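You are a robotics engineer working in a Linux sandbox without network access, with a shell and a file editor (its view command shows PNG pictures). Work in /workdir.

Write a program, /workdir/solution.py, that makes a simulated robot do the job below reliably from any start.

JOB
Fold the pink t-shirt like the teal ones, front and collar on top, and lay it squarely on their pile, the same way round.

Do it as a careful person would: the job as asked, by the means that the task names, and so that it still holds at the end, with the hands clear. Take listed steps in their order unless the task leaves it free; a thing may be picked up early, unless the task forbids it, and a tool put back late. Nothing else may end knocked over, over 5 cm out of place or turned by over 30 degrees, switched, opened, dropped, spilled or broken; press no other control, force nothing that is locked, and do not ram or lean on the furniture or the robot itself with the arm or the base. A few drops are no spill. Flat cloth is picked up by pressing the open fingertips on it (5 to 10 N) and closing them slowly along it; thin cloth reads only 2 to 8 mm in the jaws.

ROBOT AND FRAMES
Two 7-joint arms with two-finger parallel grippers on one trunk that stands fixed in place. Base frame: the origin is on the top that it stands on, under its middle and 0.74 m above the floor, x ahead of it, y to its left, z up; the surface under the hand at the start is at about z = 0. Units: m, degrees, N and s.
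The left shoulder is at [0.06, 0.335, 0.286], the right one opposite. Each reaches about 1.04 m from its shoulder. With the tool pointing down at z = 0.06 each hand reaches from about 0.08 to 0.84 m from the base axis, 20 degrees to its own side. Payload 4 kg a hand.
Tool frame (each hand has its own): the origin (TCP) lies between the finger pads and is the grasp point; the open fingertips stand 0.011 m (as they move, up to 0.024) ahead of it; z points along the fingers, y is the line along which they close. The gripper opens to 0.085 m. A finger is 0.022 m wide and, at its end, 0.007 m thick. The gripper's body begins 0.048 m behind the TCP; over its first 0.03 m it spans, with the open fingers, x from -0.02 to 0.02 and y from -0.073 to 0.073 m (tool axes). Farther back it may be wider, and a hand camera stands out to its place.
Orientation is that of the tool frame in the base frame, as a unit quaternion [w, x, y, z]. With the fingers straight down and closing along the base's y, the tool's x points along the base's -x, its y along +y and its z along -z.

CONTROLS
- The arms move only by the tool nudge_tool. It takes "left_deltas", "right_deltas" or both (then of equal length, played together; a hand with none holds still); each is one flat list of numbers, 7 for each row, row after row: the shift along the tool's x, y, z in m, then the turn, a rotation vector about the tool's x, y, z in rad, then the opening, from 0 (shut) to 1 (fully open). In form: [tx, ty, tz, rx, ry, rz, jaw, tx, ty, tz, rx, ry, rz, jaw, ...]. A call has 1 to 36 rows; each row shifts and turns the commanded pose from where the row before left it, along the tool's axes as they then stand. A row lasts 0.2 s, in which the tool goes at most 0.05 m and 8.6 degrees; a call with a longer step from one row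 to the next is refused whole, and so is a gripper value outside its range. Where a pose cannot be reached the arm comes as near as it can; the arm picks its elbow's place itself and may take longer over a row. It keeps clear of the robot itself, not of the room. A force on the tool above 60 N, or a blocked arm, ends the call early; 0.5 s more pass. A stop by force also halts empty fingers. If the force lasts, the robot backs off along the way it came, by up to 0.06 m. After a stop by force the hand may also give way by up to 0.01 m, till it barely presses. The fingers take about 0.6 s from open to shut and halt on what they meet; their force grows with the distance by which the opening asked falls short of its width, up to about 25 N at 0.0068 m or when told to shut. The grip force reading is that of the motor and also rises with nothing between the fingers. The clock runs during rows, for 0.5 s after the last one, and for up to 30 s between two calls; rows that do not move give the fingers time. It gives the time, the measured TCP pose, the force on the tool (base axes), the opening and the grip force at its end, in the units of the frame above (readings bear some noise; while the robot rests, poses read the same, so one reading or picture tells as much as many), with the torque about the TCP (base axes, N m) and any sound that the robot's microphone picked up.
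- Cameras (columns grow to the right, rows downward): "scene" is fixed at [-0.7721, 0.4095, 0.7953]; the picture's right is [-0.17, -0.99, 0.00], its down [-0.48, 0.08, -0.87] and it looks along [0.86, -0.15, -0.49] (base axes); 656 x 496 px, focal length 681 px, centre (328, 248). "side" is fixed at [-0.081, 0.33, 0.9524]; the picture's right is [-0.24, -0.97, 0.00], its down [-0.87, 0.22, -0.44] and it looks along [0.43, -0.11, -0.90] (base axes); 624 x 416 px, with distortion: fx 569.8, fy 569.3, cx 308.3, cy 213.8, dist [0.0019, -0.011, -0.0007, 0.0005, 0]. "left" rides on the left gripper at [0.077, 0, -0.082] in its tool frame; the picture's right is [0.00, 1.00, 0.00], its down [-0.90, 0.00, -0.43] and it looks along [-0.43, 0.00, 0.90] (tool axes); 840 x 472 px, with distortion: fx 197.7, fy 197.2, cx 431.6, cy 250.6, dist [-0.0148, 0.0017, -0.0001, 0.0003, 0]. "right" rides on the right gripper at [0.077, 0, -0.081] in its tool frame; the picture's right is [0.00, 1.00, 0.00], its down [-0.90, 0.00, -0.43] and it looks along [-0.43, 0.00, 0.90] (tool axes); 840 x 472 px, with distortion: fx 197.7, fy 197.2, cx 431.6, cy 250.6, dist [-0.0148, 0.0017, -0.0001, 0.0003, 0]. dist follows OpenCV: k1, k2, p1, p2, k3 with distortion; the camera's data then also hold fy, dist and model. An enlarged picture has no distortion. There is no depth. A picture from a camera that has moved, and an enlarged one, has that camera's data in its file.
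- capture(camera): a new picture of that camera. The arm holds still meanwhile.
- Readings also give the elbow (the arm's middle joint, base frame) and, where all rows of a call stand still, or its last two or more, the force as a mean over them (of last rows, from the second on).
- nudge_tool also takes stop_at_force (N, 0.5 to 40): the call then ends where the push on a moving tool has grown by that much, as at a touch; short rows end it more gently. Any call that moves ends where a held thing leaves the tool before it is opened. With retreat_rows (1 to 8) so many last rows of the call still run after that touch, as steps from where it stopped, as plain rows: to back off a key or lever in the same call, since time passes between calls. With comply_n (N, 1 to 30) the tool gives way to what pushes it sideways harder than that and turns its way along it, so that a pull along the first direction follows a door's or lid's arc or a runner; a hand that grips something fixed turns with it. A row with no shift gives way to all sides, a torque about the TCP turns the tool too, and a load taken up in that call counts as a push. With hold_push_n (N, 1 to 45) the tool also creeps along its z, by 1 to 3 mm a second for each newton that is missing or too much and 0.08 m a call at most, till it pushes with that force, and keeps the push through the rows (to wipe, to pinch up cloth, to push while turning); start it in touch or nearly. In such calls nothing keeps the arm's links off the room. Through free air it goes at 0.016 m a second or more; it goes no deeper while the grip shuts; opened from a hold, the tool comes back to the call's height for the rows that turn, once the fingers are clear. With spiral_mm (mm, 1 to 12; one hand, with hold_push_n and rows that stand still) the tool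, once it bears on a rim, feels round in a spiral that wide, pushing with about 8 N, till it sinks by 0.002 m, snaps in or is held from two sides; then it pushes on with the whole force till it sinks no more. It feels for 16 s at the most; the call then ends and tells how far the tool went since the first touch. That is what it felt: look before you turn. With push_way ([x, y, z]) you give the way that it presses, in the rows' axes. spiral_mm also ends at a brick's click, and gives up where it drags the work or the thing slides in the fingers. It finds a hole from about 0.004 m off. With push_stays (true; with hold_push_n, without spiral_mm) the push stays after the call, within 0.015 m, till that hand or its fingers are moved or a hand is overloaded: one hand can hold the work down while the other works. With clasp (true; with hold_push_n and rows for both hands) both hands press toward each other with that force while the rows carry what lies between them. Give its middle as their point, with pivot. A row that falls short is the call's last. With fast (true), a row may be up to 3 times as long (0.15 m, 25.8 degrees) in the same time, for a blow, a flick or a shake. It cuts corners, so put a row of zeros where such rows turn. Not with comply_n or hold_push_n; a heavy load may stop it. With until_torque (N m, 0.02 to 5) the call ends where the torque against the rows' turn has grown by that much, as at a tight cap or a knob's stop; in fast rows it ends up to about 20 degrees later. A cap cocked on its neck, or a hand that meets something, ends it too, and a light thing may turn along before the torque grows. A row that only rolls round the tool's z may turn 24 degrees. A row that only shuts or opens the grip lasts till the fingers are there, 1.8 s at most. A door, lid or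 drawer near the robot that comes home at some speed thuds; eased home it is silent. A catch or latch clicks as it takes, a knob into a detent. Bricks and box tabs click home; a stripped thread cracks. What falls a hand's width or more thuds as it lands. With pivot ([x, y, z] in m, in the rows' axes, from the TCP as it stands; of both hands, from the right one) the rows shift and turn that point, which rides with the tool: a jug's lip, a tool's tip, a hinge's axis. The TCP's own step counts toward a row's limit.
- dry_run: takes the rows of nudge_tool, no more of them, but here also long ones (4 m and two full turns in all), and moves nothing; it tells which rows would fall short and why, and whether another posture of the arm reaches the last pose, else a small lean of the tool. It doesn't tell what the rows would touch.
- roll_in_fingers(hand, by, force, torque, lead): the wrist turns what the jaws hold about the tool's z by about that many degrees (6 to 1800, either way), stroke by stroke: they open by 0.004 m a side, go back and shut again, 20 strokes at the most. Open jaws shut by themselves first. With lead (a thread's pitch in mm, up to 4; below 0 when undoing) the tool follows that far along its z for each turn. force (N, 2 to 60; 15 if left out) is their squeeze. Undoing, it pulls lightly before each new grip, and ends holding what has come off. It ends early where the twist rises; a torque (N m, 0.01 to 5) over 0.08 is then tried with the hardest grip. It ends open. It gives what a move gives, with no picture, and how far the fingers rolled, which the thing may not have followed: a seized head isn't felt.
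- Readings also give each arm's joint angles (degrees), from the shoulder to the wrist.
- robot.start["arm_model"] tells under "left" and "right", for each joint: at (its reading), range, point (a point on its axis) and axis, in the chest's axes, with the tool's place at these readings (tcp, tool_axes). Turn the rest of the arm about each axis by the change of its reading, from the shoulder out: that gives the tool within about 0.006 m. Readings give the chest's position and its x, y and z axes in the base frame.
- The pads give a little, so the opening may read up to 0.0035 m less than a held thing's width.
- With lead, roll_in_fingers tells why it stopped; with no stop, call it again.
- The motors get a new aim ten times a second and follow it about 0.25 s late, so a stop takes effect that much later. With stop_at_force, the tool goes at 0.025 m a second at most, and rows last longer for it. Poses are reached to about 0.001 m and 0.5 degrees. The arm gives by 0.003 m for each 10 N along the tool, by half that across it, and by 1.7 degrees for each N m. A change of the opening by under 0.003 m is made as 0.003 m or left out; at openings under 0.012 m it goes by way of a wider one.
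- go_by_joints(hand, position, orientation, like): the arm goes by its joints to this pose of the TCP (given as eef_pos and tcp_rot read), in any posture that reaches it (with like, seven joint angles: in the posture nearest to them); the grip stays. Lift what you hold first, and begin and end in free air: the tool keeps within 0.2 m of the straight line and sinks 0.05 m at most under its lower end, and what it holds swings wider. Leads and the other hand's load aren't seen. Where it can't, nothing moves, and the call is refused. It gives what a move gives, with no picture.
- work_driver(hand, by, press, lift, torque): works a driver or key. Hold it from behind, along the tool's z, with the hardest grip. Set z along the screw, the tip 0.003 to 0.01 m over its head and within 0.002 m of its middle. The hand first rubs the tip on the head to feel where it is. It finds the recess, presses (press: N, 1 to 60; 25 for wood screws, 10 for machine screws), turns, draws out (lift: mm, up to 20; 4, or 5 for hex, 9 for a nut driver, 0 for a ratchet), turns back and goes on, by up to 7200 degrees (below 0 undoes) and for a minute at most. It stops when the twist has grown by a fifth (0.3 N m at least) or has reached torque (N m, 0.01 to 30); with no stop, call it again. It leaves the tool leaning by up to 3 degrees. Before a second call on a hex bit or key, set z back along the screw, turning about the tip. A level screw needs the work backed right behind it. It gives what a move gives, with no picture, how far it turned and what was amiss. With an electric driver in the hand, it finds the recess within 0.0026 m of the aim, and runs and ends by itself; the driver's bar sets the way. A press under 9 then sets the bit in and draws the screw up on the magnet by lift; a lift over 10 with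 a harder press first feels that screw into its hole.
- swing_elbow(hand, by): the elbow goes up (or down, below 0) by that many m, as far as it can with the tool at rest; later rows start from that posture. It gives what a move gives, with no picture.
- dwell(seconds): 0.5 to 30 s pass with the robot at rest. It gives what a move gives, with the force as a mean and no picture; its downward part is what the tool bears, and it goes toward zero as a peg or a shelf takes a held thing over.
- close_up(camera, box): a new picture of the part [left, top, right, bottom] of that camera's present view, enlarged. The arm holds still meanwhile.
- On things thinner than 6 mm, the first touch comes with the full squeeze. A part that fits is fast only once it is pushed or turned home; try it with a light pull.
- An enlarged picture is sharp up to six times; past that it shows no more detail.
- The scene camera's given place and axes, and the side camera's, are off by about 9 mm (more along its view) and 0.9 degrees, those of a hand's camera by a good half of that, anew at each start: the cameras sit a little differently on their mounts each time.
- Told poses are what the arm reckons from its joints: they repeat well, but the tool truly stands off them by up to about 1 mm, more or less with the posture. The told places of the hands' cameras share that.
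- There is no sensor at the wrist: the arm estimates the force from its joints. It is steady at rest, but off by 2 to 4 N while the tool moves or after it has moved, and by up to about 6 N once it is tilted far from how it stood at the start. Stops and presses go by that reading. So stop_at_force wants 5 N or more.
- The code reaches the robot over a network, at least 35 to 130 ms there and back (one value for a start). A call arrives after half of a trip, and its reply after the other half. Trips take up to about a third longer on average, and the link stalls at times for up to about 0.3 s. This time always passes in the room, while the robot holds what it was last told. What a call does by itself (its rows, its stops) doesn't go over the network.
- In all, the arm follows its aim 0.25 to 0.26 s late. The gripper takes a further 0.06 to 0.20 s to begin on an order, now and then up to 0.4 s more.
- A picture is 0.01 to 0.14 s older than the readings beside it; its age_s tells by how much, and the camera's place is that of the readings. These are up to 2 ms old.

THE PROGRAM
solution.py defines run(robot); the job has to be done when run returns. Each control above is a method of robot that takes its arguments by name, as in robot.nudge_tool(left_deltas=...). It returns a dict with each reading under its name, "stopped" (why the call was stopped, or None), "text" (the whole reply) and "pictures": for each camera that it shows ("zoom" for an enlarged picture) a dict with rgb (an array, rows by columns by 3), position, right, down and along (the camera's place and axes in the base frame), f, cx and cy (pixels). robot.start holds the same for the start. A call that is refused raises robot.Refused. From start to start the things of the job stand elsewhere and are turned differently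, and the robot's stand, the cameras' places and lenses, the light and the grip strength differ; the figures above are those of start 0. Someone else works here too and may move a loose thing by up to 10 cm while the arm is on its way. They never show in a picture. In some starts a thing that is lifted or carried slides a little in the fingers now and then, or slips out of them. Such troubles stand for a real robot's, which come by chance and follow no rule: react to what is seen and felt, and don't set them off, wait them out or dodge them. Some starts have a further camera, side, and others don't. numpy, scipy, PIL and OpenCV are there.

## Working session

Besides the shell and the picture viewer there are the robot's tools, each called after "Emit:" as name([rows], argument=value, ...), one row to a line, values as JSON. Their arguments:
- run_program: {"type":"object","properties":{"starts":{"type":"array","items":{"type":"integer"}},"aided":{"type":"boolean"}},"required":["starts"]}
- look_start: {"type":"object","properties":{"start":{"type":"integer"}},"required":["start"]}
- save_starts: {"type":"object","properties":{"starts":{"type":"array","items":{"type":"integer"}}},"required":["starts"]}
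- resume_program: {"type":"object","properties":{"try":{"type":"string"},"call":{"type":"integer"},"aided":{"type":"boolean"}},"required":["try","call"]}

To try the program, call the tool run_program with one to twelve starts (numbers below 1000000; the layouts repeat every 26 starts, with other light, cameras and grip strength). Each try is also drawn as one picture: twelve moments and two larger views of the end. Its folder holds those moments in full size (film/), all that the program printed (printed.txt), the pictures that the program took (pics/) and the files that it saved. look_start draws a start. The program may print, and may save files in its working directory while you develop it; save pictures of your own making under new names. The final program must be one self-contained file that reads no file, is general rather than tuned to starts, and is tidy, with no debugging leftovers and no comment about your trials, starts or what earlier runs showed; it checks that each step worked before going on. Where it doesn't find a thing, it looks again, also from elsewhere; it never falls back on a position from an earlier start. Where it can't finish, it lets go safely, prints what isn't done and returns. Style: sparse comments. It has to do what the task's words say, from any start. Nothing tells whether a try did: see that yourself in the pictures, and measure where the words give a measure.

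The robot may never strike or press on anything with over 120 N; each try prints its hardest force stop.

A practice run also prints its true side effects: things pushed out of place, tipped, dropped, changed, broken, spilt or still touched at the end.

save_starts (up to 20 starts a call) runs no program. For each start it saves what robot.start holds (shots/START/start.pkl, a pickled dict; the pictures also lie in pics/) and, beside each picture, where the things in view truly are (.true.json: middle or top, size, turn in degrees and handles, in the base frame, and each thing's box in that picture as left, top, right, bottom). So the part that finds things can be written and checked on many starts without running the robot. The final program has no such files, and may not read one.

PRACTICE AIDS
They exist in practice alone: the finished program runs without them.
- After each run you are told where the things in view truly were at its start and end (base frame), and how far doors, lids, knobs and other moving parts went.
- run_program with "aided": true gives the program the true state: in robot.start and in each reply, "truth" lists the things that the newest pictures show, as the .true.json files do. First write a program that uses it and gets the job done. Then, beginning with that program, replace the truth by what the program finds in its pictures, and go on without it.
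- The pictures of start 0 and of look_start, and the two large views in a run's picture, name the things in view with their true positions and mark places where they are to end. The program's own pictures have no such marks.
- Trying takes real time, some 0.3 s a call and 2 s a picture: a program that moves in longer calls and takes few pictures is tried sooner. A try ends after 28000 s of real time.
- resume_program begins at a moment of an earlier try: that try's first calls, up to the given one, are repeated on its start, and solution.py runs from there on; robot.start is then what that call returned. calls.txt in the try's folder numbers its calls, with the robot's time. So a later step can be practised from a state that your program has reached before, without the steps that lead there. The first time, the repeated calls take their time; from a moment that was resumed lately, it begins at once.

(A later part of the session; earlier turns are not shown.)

```bash
cd /workdir; ls; wc -l src/*.py x_exp.py; cat src/d_job.py
```

```text
base.py
kin.py
layouts.py
mock
p1.py
p2.py
p3.py
pics
runs
shots
solution.py
src
start0
tmp
x_exp.py
x_look.py
  401 src/a_core.py
  119 src/b_moves.py
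  484 src/c_sight.py
  402 src/d_job.py
   35 x_exp.py
 1441 total


# ---------------------------------------------------------------- the job

MIRROR = np.array([-1, 1])
CORNERS = np.array([[0.144, -0.19], [-0.144, -0.19]])
WAIST = np.array([[0.146, 0], [-0.146, 0]])
PINCH = 0.035  # the opening from which flat cloth is pinched
LIMIT = 6  # the worst hindrance that a plan may have
MOST_LAYS = 30


def ring(centre, radius):
    return np.c_[np.asarray(centre)[:2] + radius * along(np.arange(8) * np.pi / 4), np.zeros(8)]


def frame(ends, inside):
    """The pose midway between two points that faces away from `inside`."""
    middle, normal = np.mean(ends, 0), perp(ends[0] - ends[1])
    return np.r_[middle, heading(normal if normal @ (middle - inside) > 0 else -normal)]


def crooked(angle):
    """What it costs to have the line between the hands at this angle."""
    return (over(np.abs(natural(angle) - np.pi / 2), 1.0) / 0.5) ** 2 + 100 * (np.abs(natural(angle) - np.pi / 2) > 2.0)


class Lay:
    """Taking the shirt up at two grips and drawing it out on the table. Places are given across and along the way it is
    drawn, from the middle of the hands at the end: `rest` is its outline then, `later` the grips that may come next,
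    and each of `ways` a cost and a list of (along, height, slack of the jaws)."""

    def __init__(self, name, grips, inside, span, rest, ways=(), later=(), flips=(False,), width=PINCH, thick=0.004, spare=0.01,
                 sweep=0.0, slack=45, loose=15, outlook=lambda pose: 0):
        self.name, self.inside, self.span, self.ways, self.later, self.flips = name, inside, span, ways, later, flips
        self.width, self.thick, self.spare, self.sweep = width, thick, spare, sweep
        self.slack, self.loose, self.outlook = slack, loose, outlook
        self.rest = np.vstack([rest, (rest[::3] + rest.mean(0)) / 2, rest.mean(0)])
        start = frame(np.array(grips), inside)
        self.grips = np.array(sorted(grips, key=lambda grip: local(grip, start)[0]))


def drawn_out(hang, slack=45):
    return [(cost, [(-hang - drag - 0.04, min(hang + 0.04, 0.49), slack), (0.06 - hang - drag, hang - 0.025, slack),
                    (-(hang + drag) / 2, 0.48 * hang, slack), (-0.04, 0.045, 15), (0, 0.012, 15)])
            for cost, drag in ((0, 0.11), (1.5, 0.07), (5, 0.03))]


class Job(Hands):
    def __init__(self, robot):
        super().__init__(robot)
        self.pairs, self.errors = [], dict.fromkeys(HANDS, np.zeros(6))
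        self.edges = self.pile = self.spot = None
        self.released, self.missed, self.shunned = np.full((2, 2), np.inf), np.full((1, 2), np.inf), np.full(2, np.inf)
        self.history, self.crease = [], 0.002
        self.room = Grid((0.2, 0), 1.0, 0.005)

    def shoot(self, hand, points=None):
        """A picture from the hand's camera, enlarged round the points if there are any."""
        balls = [self.planner.fixed]
        for h in HANDS:
            own = np.c_[self.arm[h].balls(self.posture(h), np.array(self.state[h + '_elbow'])), RADII * 1.25]
            balls.append(own[:6] if h == hand else own)
        if points is None:
            picture = self.link.capture(camera=hand)['pictures'][hand]
        else:
            (p, r), lens = self.pose(hand), self.link.start['pictures'][hand]
            rays = (points - p - r @ self.mount[hand][0]) @ (r @ self.mount[hand][1])
            pixels = rays[:, :2] / np.maximum(rays[:, 2:], 0.05) * lens['f'] + [lens['cx'], lens['cy']]
            size = np.array(lens['rgb'].shape[1::-1]) - 1
            box = np.r_[np.clip(pixels.min(0) - 8, 0, size - 60), np.clip(pixels.max(0) + 8, 60, size)]
            picture = self.link.close_up(camera=hand, box=[int(v) for v in box])['pictures']['zoom']
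        return View(picture, hand, np.vstack(balls))

    def settle(self, views):
        self.pairs = self.pairs[:6] + self.pairs[6:][-12:] + shared_features(views)
        self.errors = mount_errors(self.pairs)
        for view in views:
            view.correct(self.errors[view.hand])
        return views

    def look(self, centre, radius):
        points = ring(centre, radius)
        self.travel(self.vantage(points), dict.fromkeys(HANDS, 1.0))
        return self.settle([self.shoot(h, points) for h in HANDS])

    def overview(self, turn=0.4):
        for h in sorted(HANDS, key=lambda h: abs(self.tip(h)[1])):
            side = 1 if h == 'left' else -1
            self.straighten(h, self.arm[h].solve(at((0.33, 0.16 * side), 0.42), facing(-turn * side, -0.2)))
        return self.settle([self.shoot(h) for h in HANDS])

    def survey(self):
        """Finds the table, the pile and the shirt."""
        views = []
        for turn in (0.4, 0.0, 0.8):
            views += self.overview(turn)
            self.edges, self.planner.walls = find_table(views)
            self.pile, self.spot = find_pile(views, self.edges)[0], self.spot_shirt(views)
            if self.pile is not None and self.spot is not None and self.measure_pile():
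                return True
        return False

    def spot_shirt(self, views):
        share, _ = votes(views, self.room, 0.015, is_pink)
        mask = largest(opened((share > 0.6) & (margin(self.edges, self.room.xy) > 0), 1))
        return self.room.xy[mask].mean(0) if mask.sum() * self.room.step ** 2 > 0.004 else None

    def measure_pile(self):
        for radius in (0.19, 0.24, 0.3):
            pose, miss, lead = find_pile(self.look(self.pile, radius), self.edges)
            self.note('pile', pose, miss, lead)
            if pose is not None:
                self.pile = pose
                self.chart()
                if miss < 0.004 and lead > 1.6:
                    return True
        return False

    def chart(self):
        """Clearances on the table: from what stands tall, from the pile and from the edge."""
        xy = self.room.xy
        self.tall = np.min([dist(xy, ball[:2]) - ball[3] for ball in self.planner.fixed if ball[2] < 0.12], 0)
        if self.planner.walls:
            self.tall = np.minimum(self.tall, margin(self.planner.walls, xy))
        self.free = np.minimum(self.tall, -self.room.depth(self.room.draw(place(FOLDED, self.pile))) - 0.01)
        self.edge = margin(self.edges, xy)

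    def on_pile(self, xy, rim=0.0):
        return (np.abs(local(xy, self.pile)) < FOLDED.max(0) + rim).all(-1)

    def see_shirt(self, radius):
        for attempt in range(3):
            views = self.look(self.spot, radius)
            cloth = Cloth(views, self.spot, self.edges)
            if cloth.found and self.on_pile(cloth.cells, 0.02).mean() > 0.7:
                cloth = Cloth(views, self.spot, self.edges, PILE_TOP + 0.012)
            if cloth.found and cloth.hidden.mean() < 0.04 + 0.1 * attempt:
                self.spot = cloth.centre
                break
            spot = self.spot_shirt(self.overview(0.4 * attempt) if not cloth.found else [self.shoot(h) for h in HANDS])
            self.spot, radius = self.spot if spot is None else spot, radius + 0.05
        stray = opened((votes(views, self.room, 0.025, is_teal)[0] > 0.9) & (np.minimum(self.free, self.edge) > 0.025), 1)
        if stray.sum() * self.room.step ** 2 > 0.001:
            self.note('pile moved')
            self.measure_pile()
        return cloth if cloth.found else None

    def stretched(self, hand, xy, z):
        """A rough cost of having the hand there."""
        shoulder = self.arm[hand].shoulder
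        reach = dist(xy, shoulder[:2])
        return (over(reach, 0.66 - 0.35 * over(z, 0.25)) / 0.05) ** 2 + (over(0.2, reach) / 0.04) ** 2 \
            + (over(-xy[..., 1] * np.sign(shoulder[1]), 0.22) / 0.08) ** 2 + (over(0.1, xy[..., 0]) / 0.04) ** 2

    def places(self, lay):
        """For each way round, the best place for the lay by clearances and reach."""
        grid, found = Grid((0.28, 0), 0.7, 0.02), []
        xy = grid.xy[self.room.pick(np.minimum(self.edge, self.free), grid.xy) > 0.02]

        def short(chart, points, need, scale):
            return (over(need, self.room.pick(chart, place(points, poses)).min(1)) / scale) ** 2

        for angle, flip in itertools.product(np.radians(np.arange(0, 360, 15)), lay.flips):
            poses, mirror = np.c_[xy, np.full(len(xy), angle)], MIRROR if flip else 1
            rest, ends = lay.rest * mirror, np.array([[-lay.span / 2, 0], [lay.span / 2, 0]]) * mirror
            orders = [k for k in (1, -1) if crooked(heading(np.subtract(*place(ends, poses[0])[::k])))
                      + crooked(heading(np.subtract(*lay.grips[::k]))) < 100]
            if not orders:
                continue
            base = short(self.free, rest, 0.02, 0.01) + short(self.edge, rest, 0.01, 0.02) + short(self.free, ends, 0.05, 0.02)
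            base = base + np.min([short(self.free, pair * mirror, 0.07, 0.025) + short(self.edge, pair * mirror, 0.04, 0.015) + np.min(
                [sum(self.stretched(h, place(p, poses), 0) for h, p in zip(HANDS, (pair * mirror)[::k]))
                 + crooked(heading(np.subtract(*place(pair * mirror, poses[0])[::k]))) for k in (1, -1)], 0) for pair in lay.later], 0)
            keep = np.argsort(base)[:150]
            poses, base, best = poses[keep], base[keep], {}
            for extra, way in lay.ways:
                reaches = np.array([w[0] for w in way])
                across = np.linspace(rest[:, 0].min(), rest[:, 0].max(), 9)
                curtain = np.dstack(np.meshgrid(across, np.linspace(reaches.min(), max(reaches.max(), 0), 8))).reshape(-1, 2)
                swept = np.vstack([rest - [0, over(rest[:, 1].min() - reaches[0], 0.03) * t] for t in (0.5, 1)])
                cost = base + extra + short(self.tall, curtain, 0.015, 0.012) + short(self.free, swept, 0.0, 0.015) \
                    + short(self.edge, swept, -0.02, 0.025) + short(self.edge, ends * 0.5 + [0, reaches[0]], -0.02, 0.02)
                for k in orders:
                    total = cost + sum(self.stretched(h, place(end + [0, w[0]], poses), w[1]) for h, end in zip(HANDS, ends[::k])
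                                       for w in (way[0], way[-1])) / 2
                    if k not in best or total.min() < best[k][0]:
                        best[k] = total.min(), poses[total.argmin()], ends[::k], lay.grips[::k], way
            found += best.values()
        return sorted(found, key=lambda option: option[0])

    def plan(self, lay):
        options = []
        for cost, pose, ends, grips, way in self.places(lay)[:16]:
            angle, ahead = natural(heading(np.subtract(*place(ends, pose)))), along(pose[2])
            span = min(dist(*grips) + 0.02, lay.span)
            floors = PILE_TOP * self.on_pile(grips, 0.035)
            steps = lift_steps(grips, pose[:2] + ahead * way[0][0], angle, span, way[0][1], floors, slack=lay.slack, first=lay.loose)
            curtains = [np.linspace(s['left'].p[:2], s['right'].p[:2], 5) for s in steps[2:]]
            cost += (over(0.04, self.room.pick(self.tall, np.array(curtains)).min()) / 0.02) ** 2 + lay.outlook(pose)
            options.append((cost, steps, [bar(pose[:2] + ahead * q, angle, lay.span, z, slack, speed=0.03) for q, z, slack in way], pose))
        return self.planner.choose(options, 6) if options else None

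    def perform(self, lay, plan):
        """Picks the shirt up, draws it taut and lays it down. Tells whether both hands held it all the way."""
        poses, count = plan.poses, len(plan.lift)
        self.note(lay.name, 'plan', plan.cost, plan.worst, plan.end, lay.grips, lay.span)
        if not self.hover(poses, lay.width):
            self.note('no hover')
            return False
        if not self.pinch(poses, lay.width, lay.thick, {h: 0.007 * unit(lay.inside - poses[h][0]['p'][:2]) for h in HANDS}):
            self.note('missed')
            self.let_go()
            return False
        self.note('pinched')
        done = self.carry(part(poses, 1, count))
        self.note('up', done)
        if done:
            span = self.stretch(lay.span + lay.spare)
            self.note('stretched', span)
            self.watch(lay.name + 'hang')
            done = self.holding() or lay.name != 'pile'
        if done:
            rest = self.planner.respan(plan, span - lay.span)
            done = self.carry(rest) or max(self.tip(h)[2] for h in HANDS) < 0.11
        if done:
            self.spot = place(lay.rest.mean(0), plan.end)
        elif any(self.holds(h) for h in HANDS):
            self.note('back')
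            self.put_back(poses)
        done = done and self.holding()
        self.note('laid', done)
        self.released = np.array([self.tip(h)[:2] for h in HANDS])
        self.let_go(at(along(plan.end[2]), 0) * lay.sweep, lay.width)
        return done

    def watch(self, tag):
        pass

    def spread(self, name, cloth, targets, marks, later, flips, **how):
        """The lay that holds the shirt at the pattern's two marks, which now lie near the targets."""
        grips = np.array(targets)
        for _ in range(2):
            grips = np.array([cloth.grip(t, heading(grips[0] - grips[1]) + np.pi / 2, PINCH) for t in targets])
        marks = np.array(marks)
        held = frame(marks, np.zeros(2))
        rest, later = local(outline(SHIRT, 0.05)[0], held) + [0, PINCH / 2], local(np.array(later), held) + [0, PINCH / 2]
        hang = -rest[:, 1].min()
        return Lay(name, grips, cloth.centre, dist(*marks), rest, drawn_out(hang), later, flips, **how)

    def pull_apart(self, cloth, a, b):
        span = max(0.33, dist(a, b))
        rest = outline(np.array([[-0.16, -0.33], [0.16, -0.33], [span / 2 + 0.02, 0.02], [-span / 2 - 0.02, 0.02]]), 0.05)[0]
        return Lay('ends', [a, b], cloth.centre, span, rest, drawn_out(0.38), [CORNERS - [0, 0.11]], (False, True),
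                   width=0.045, thick=0.02 if cloth.floor else 0.01, loose=30)

    def open_up(self, cloth):
        """Lays from two ends of a crumpled shirt, the likeliest first: well apart, with most cloth to one side of them."""
        tips = [(p, worth - 0.06 * (dist(self.released, p).min() < 0.06) - 0.1 * (dist(self.missed, p).min() < 0.03))
                for p, worth in cloth.tips() if self.room.pick(self.edge, p) > 0.008 and self.room.pick(self.tall, p) > 0.03]
        pairs = []
        for (a, first), (b, second) in itertools.combinations(tips, 2):
            apart, across = dist(a, b), np.mean((cloth.cells - a) @ perp(b - a) > 0)
            if 0.13 < apart < 0.5:
                pairs.append((2.5 * min(apart, 0.18) + 0.5 * min(apart, 0.3) + first + second - over(min(across, 1 - across), 0.25), a, b))
        for _, a, b in sorted(pairs, key=lambda pair: -pair[0])[:6]:
            yield self.pull_apart(cloth, a, b)

    def unfold(self, cloth, half):
        """The lay that opens a badly halved shirt again, from its sleeves."""
        cells = local(cloth.cells, half.pose)
        ends = np.array([cells[np.argmax(cells @ [side, 0.15])] for side in (1, -1)])
        if np.abs(ends[:, 0]).min() > 0.185:
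            yield self.pull_apart(cloth, *(cloth.grip(end, half.pose[2], 0.045) for end in place(ends, half.pose)))

    def flatten(self, cloth, fit):
        """Lays from the parts of the shirt that lie open."""
        flips, after = (not self.front_up(cloth, fit),), [WAIST]
        corner = {side: min(fit.share(fit.stitched, HEM, side, CORNERS[0] * [side, 1], 0.1),
                            fit.share(fit.seen, SEAM, side, CORNERS[0] * [side, 1], 0.1)) for side in (1, -1)}
        if fit.cover < 0.38 or fit.score < 0.4:
            return
        if min(corner.values()) > 0.45:
            yield self.spread('hem', cloth, fit.place(SHIRT[1] * [[1, 1], [-1, 1]]), CORNERS, after, flips)
        if min(fit.share(fit.seen, SHOULDER, 1), fit.share(fit.seen, SHOULDER, -1), fit.share(fit.seen, COLLAR)) > 0.6:
            yield self.spread('shoulders', cloth, fit.place([[0.13, 0.17], [-0.13, 0.17]]), [[0.125, 0.15], [-0.125, 0.15]], after, flips)
        for side in sorted(corner, key=lambda side: -corner[side]):
            cells = local(cloth.cells, fit.pose) * [side, 1]
            sleeve = (cells[:, 0] > 0.13) & (cells[:, 1] > -0.01)
            if corner[side] > 0.45 and sleeve.sum() > 50:
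                targets = [fit.place(SHIRT[1] * [side, 1]), cloth.cells[sleeve][np.argmax(cells[sleeve] @ [1, 0.3])]]
                if 0.24 < dist(*targets) < 0.35:
                    marks = np.array([[0.14, -0.195], [0.205, 0.085]]) * [side, 1]
                    yield self.spread('side', cloth, targets, marks, after + [CORNERS], flips, spare=0.035)

    @staticmethod
    def front_up(cloth, fit):
        return (dist(cloth.print, fit.place(PRINT)) < 0.07).sum() > 100

    @staticmethod
    def lies_flat(cloth, fit):
        seams = min(fit.share(fit.seen, SEAM, side, [0.158 * side, -0.04], 0.06) for side in (1, -1))
        return (fit.cover > 0.88 and fit.x[4] > -0.06 and seams > 0.7 and fit.share(fit.seen, SHOULDER) > 0.6
                and len(cloth.print) > 330 and dist(cloth.print.mean(0), fit.place(PRINT)) < 0.022)

    def halve(self, grips, chest):
        """The lay that takes the shirt up across its middle and draws the hem half under."""
        rest = outline(mirrored([[0, 0], [0.2, 0], *SHIRT[4:6], [0.158, 0.212], [0, 0.212]]), 0.05)[0]
        folds = [0, 0.0175] - np.array([[[FOLD, 0.012], [FOLD, 0.2]], [[-FOLD, 0.012], [-FOLD, 0.2]]])

        def outlook(pose):
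            options = [(cost, [lift[0], lift[-1]], down[-1:], end) for side, fold in zip((1, -1), folds)
                       for cost, lift, down, end in self.stackings(place(fold, pose), side, 0.216)]
            return self.planner.choose(options, 0).cost / 2 + 20 * (dist(place([0, -0.1], pose), self.shunned) < 0.06)

        return Lay('half', grips, chest, dist(*WAIST), [0, 0.0175] - rest, drawn_out(0.2, 15), folds,
                   spare=0.008, sweep=0.008, slack=30, loose=0, outlook=outlook)

    def stackings(self, grips, side, length):
        """Ways to lay the halved shirt, held along one side fold, on the pile: the far flap goes down first, outside
        down; the middle comes back over it and draws the near flap under."""
        span, end, P = dist(*grips), FOLD - PINCH / 2, self.P
        way = [(P['land'], end + 0.27), (P['xr'] + 0.02, P['hr'] + 0.018), (P['xr'], P['hr']), (P['xr'] + 0.05, P['hr'] - 0.012),
               (-0.07, 0.068), (0, 0.02)]
        spots = [place([side * (end + q), 0.0105 + (span - length) / 2], self.pile) for q, _ in way]
        for k in (1, -1):
            angle = natural(self.pile[2] + np.pi * (k > 0))
            yield (crooked(angle) + crooked(heading(np.subtract(*grips[::k]))),
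                   lift_steps(grips[::k], spots[0], angle, span, PILE_TOP + way[0][1], rise=0.24, slack=15),
                   [bar(spot, angle, span, PILE_TOP + z, 15, speed=0.025) for spot, (_, z) in zip(spots, way)],
                   np.r_[spots[-1], self.pile[2] - side * np.pi / 2])

    def stack(self, half):
        """The lay onto the pile and its plan. At the collar end the pinch has to catch both the shoulder and the hem."""
        options = []
        for side in (1, -1):
            top = min(half.ends[side] - 0.012, half.shoulders[side] + 0.006)
            risk = 3 * (not half.hem_shows[side]) + 3 * (half.widths[-side] < 0.19)
            options += [(cost + risk, *rest) for cost, *rest in
                        self.stackings(place([[side * FOLD, 0.012], [side * FOLD, top]], half.pose), side, half.length)]
        plan = self.planner.choose(options)
        grips = [way.p[:2] for way in plan.lift[0].values()]
        lay = Lay('pile', grips, np.mean(grips, 0), dist(*grips), np.array([[0, -FOLD]]), thick=0.008, spare=0.006, sweep=self.P['sweep'])
        return lay, plan

    def next_lays(self, cloth, front):
        """What may be done with the shirt as it lies, the most useful first, each with its plan."""
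        half = Half(cloth, front)
        self.note('half', half.found, half.good, *[half.__dict__.get(k) for k in ('shoulders', 'ends', 'skew', 'length', 'waist')])
        if half.good and self.measure_pile():
            yield self.stack(half)
        self.shunned = cloth.centre if half.good else np.full(2, np.inf)
        for lay in self.table_lays(cloth, half):
            if self.history[-2:] != [lay.name] * 2 or lay.name == 'ends':
                yield lay, self.plan(lay)

    def table_lays(self, cloth, half):
        if half.good:
            yield self.halve(place(WAIST + [0, 0.014], half.pose), place([0, 0.1], half.pose))
        if half.found:
            if self.history[-1:] == ['half']:
                self.crease += np.clip(np.mean(list(half.shoulders.values())) - 0.196, -0.008, 0.008) / 2
            yield from self.unfold(cloth, half)
        fit = Fit.best(cloth)
        self.note('state', fit.score, fit.cover, fit.stray, fit.x, len(cloth.print))
        if self.lies_flat(cloth, fit):
            targets = fit.place(WAIST + [0, local(cloth.print.mean(0), fit.pose)[1] - PRINT[1] + self.crease])
            yield self.halve([cloth.grip(t, heading(targets[0] - targets[1]) + np.pi / 2, PINCH, 3) for t in targets], fit.place([0, 0.1]))
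        if not half.found:
            yield from self.flatten(cloth, fit)
        yield from self.open_up(cloth)

    def work(self):
        """Looks and lays until the shirt lies neatly on the pile. Returns what is not done, or None."""
        if not self.survey():
            return 'the pink shirt or the teal pile was not found'
        radius = 0.18
        while True:
            cloth = self.see_shirt(radius)
            if cloth is None:
                return 'the pink shirt is out of sight'
            front = Front(cloth)
            wrong = flaws(cloth, front, self.pile) if cloth.floor else ['it is not on the pile']
            self.note('flaws', wrong, cloth.floor and flaws.last)
            if not wrong:
                return None
            if len(self.history) >= MOST_LAYS or self.late():
                return 'the pink shirt is not finished: ' + '; '.join(wrong)
            lay, plan = next(((lay, plan) for lay, plan in self.next_lays(cloth, front) if self.sound(lay, plan)), (None, None))
            if lay is None:
                return 'the pink shirt lies where the hands cannot take it up: ' + '; '.join(wrong)
            done = self.perform(lay, plan)
            self.history.append(lay.name)
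            self.missed = np.full((1, 2), np.inf) if done else np.vstack([self.missed, lay.grips])
            radius = {'pile': 0.2, 'half': 0.25}.get(lay.name, 0.3) if done else 0.3

    def sound(self, lay, plan):
        self.note('option', lay.name, plan and plan.worst)
        return plan and plan.worst <= LIMIT

    def late(self):
        return False
```

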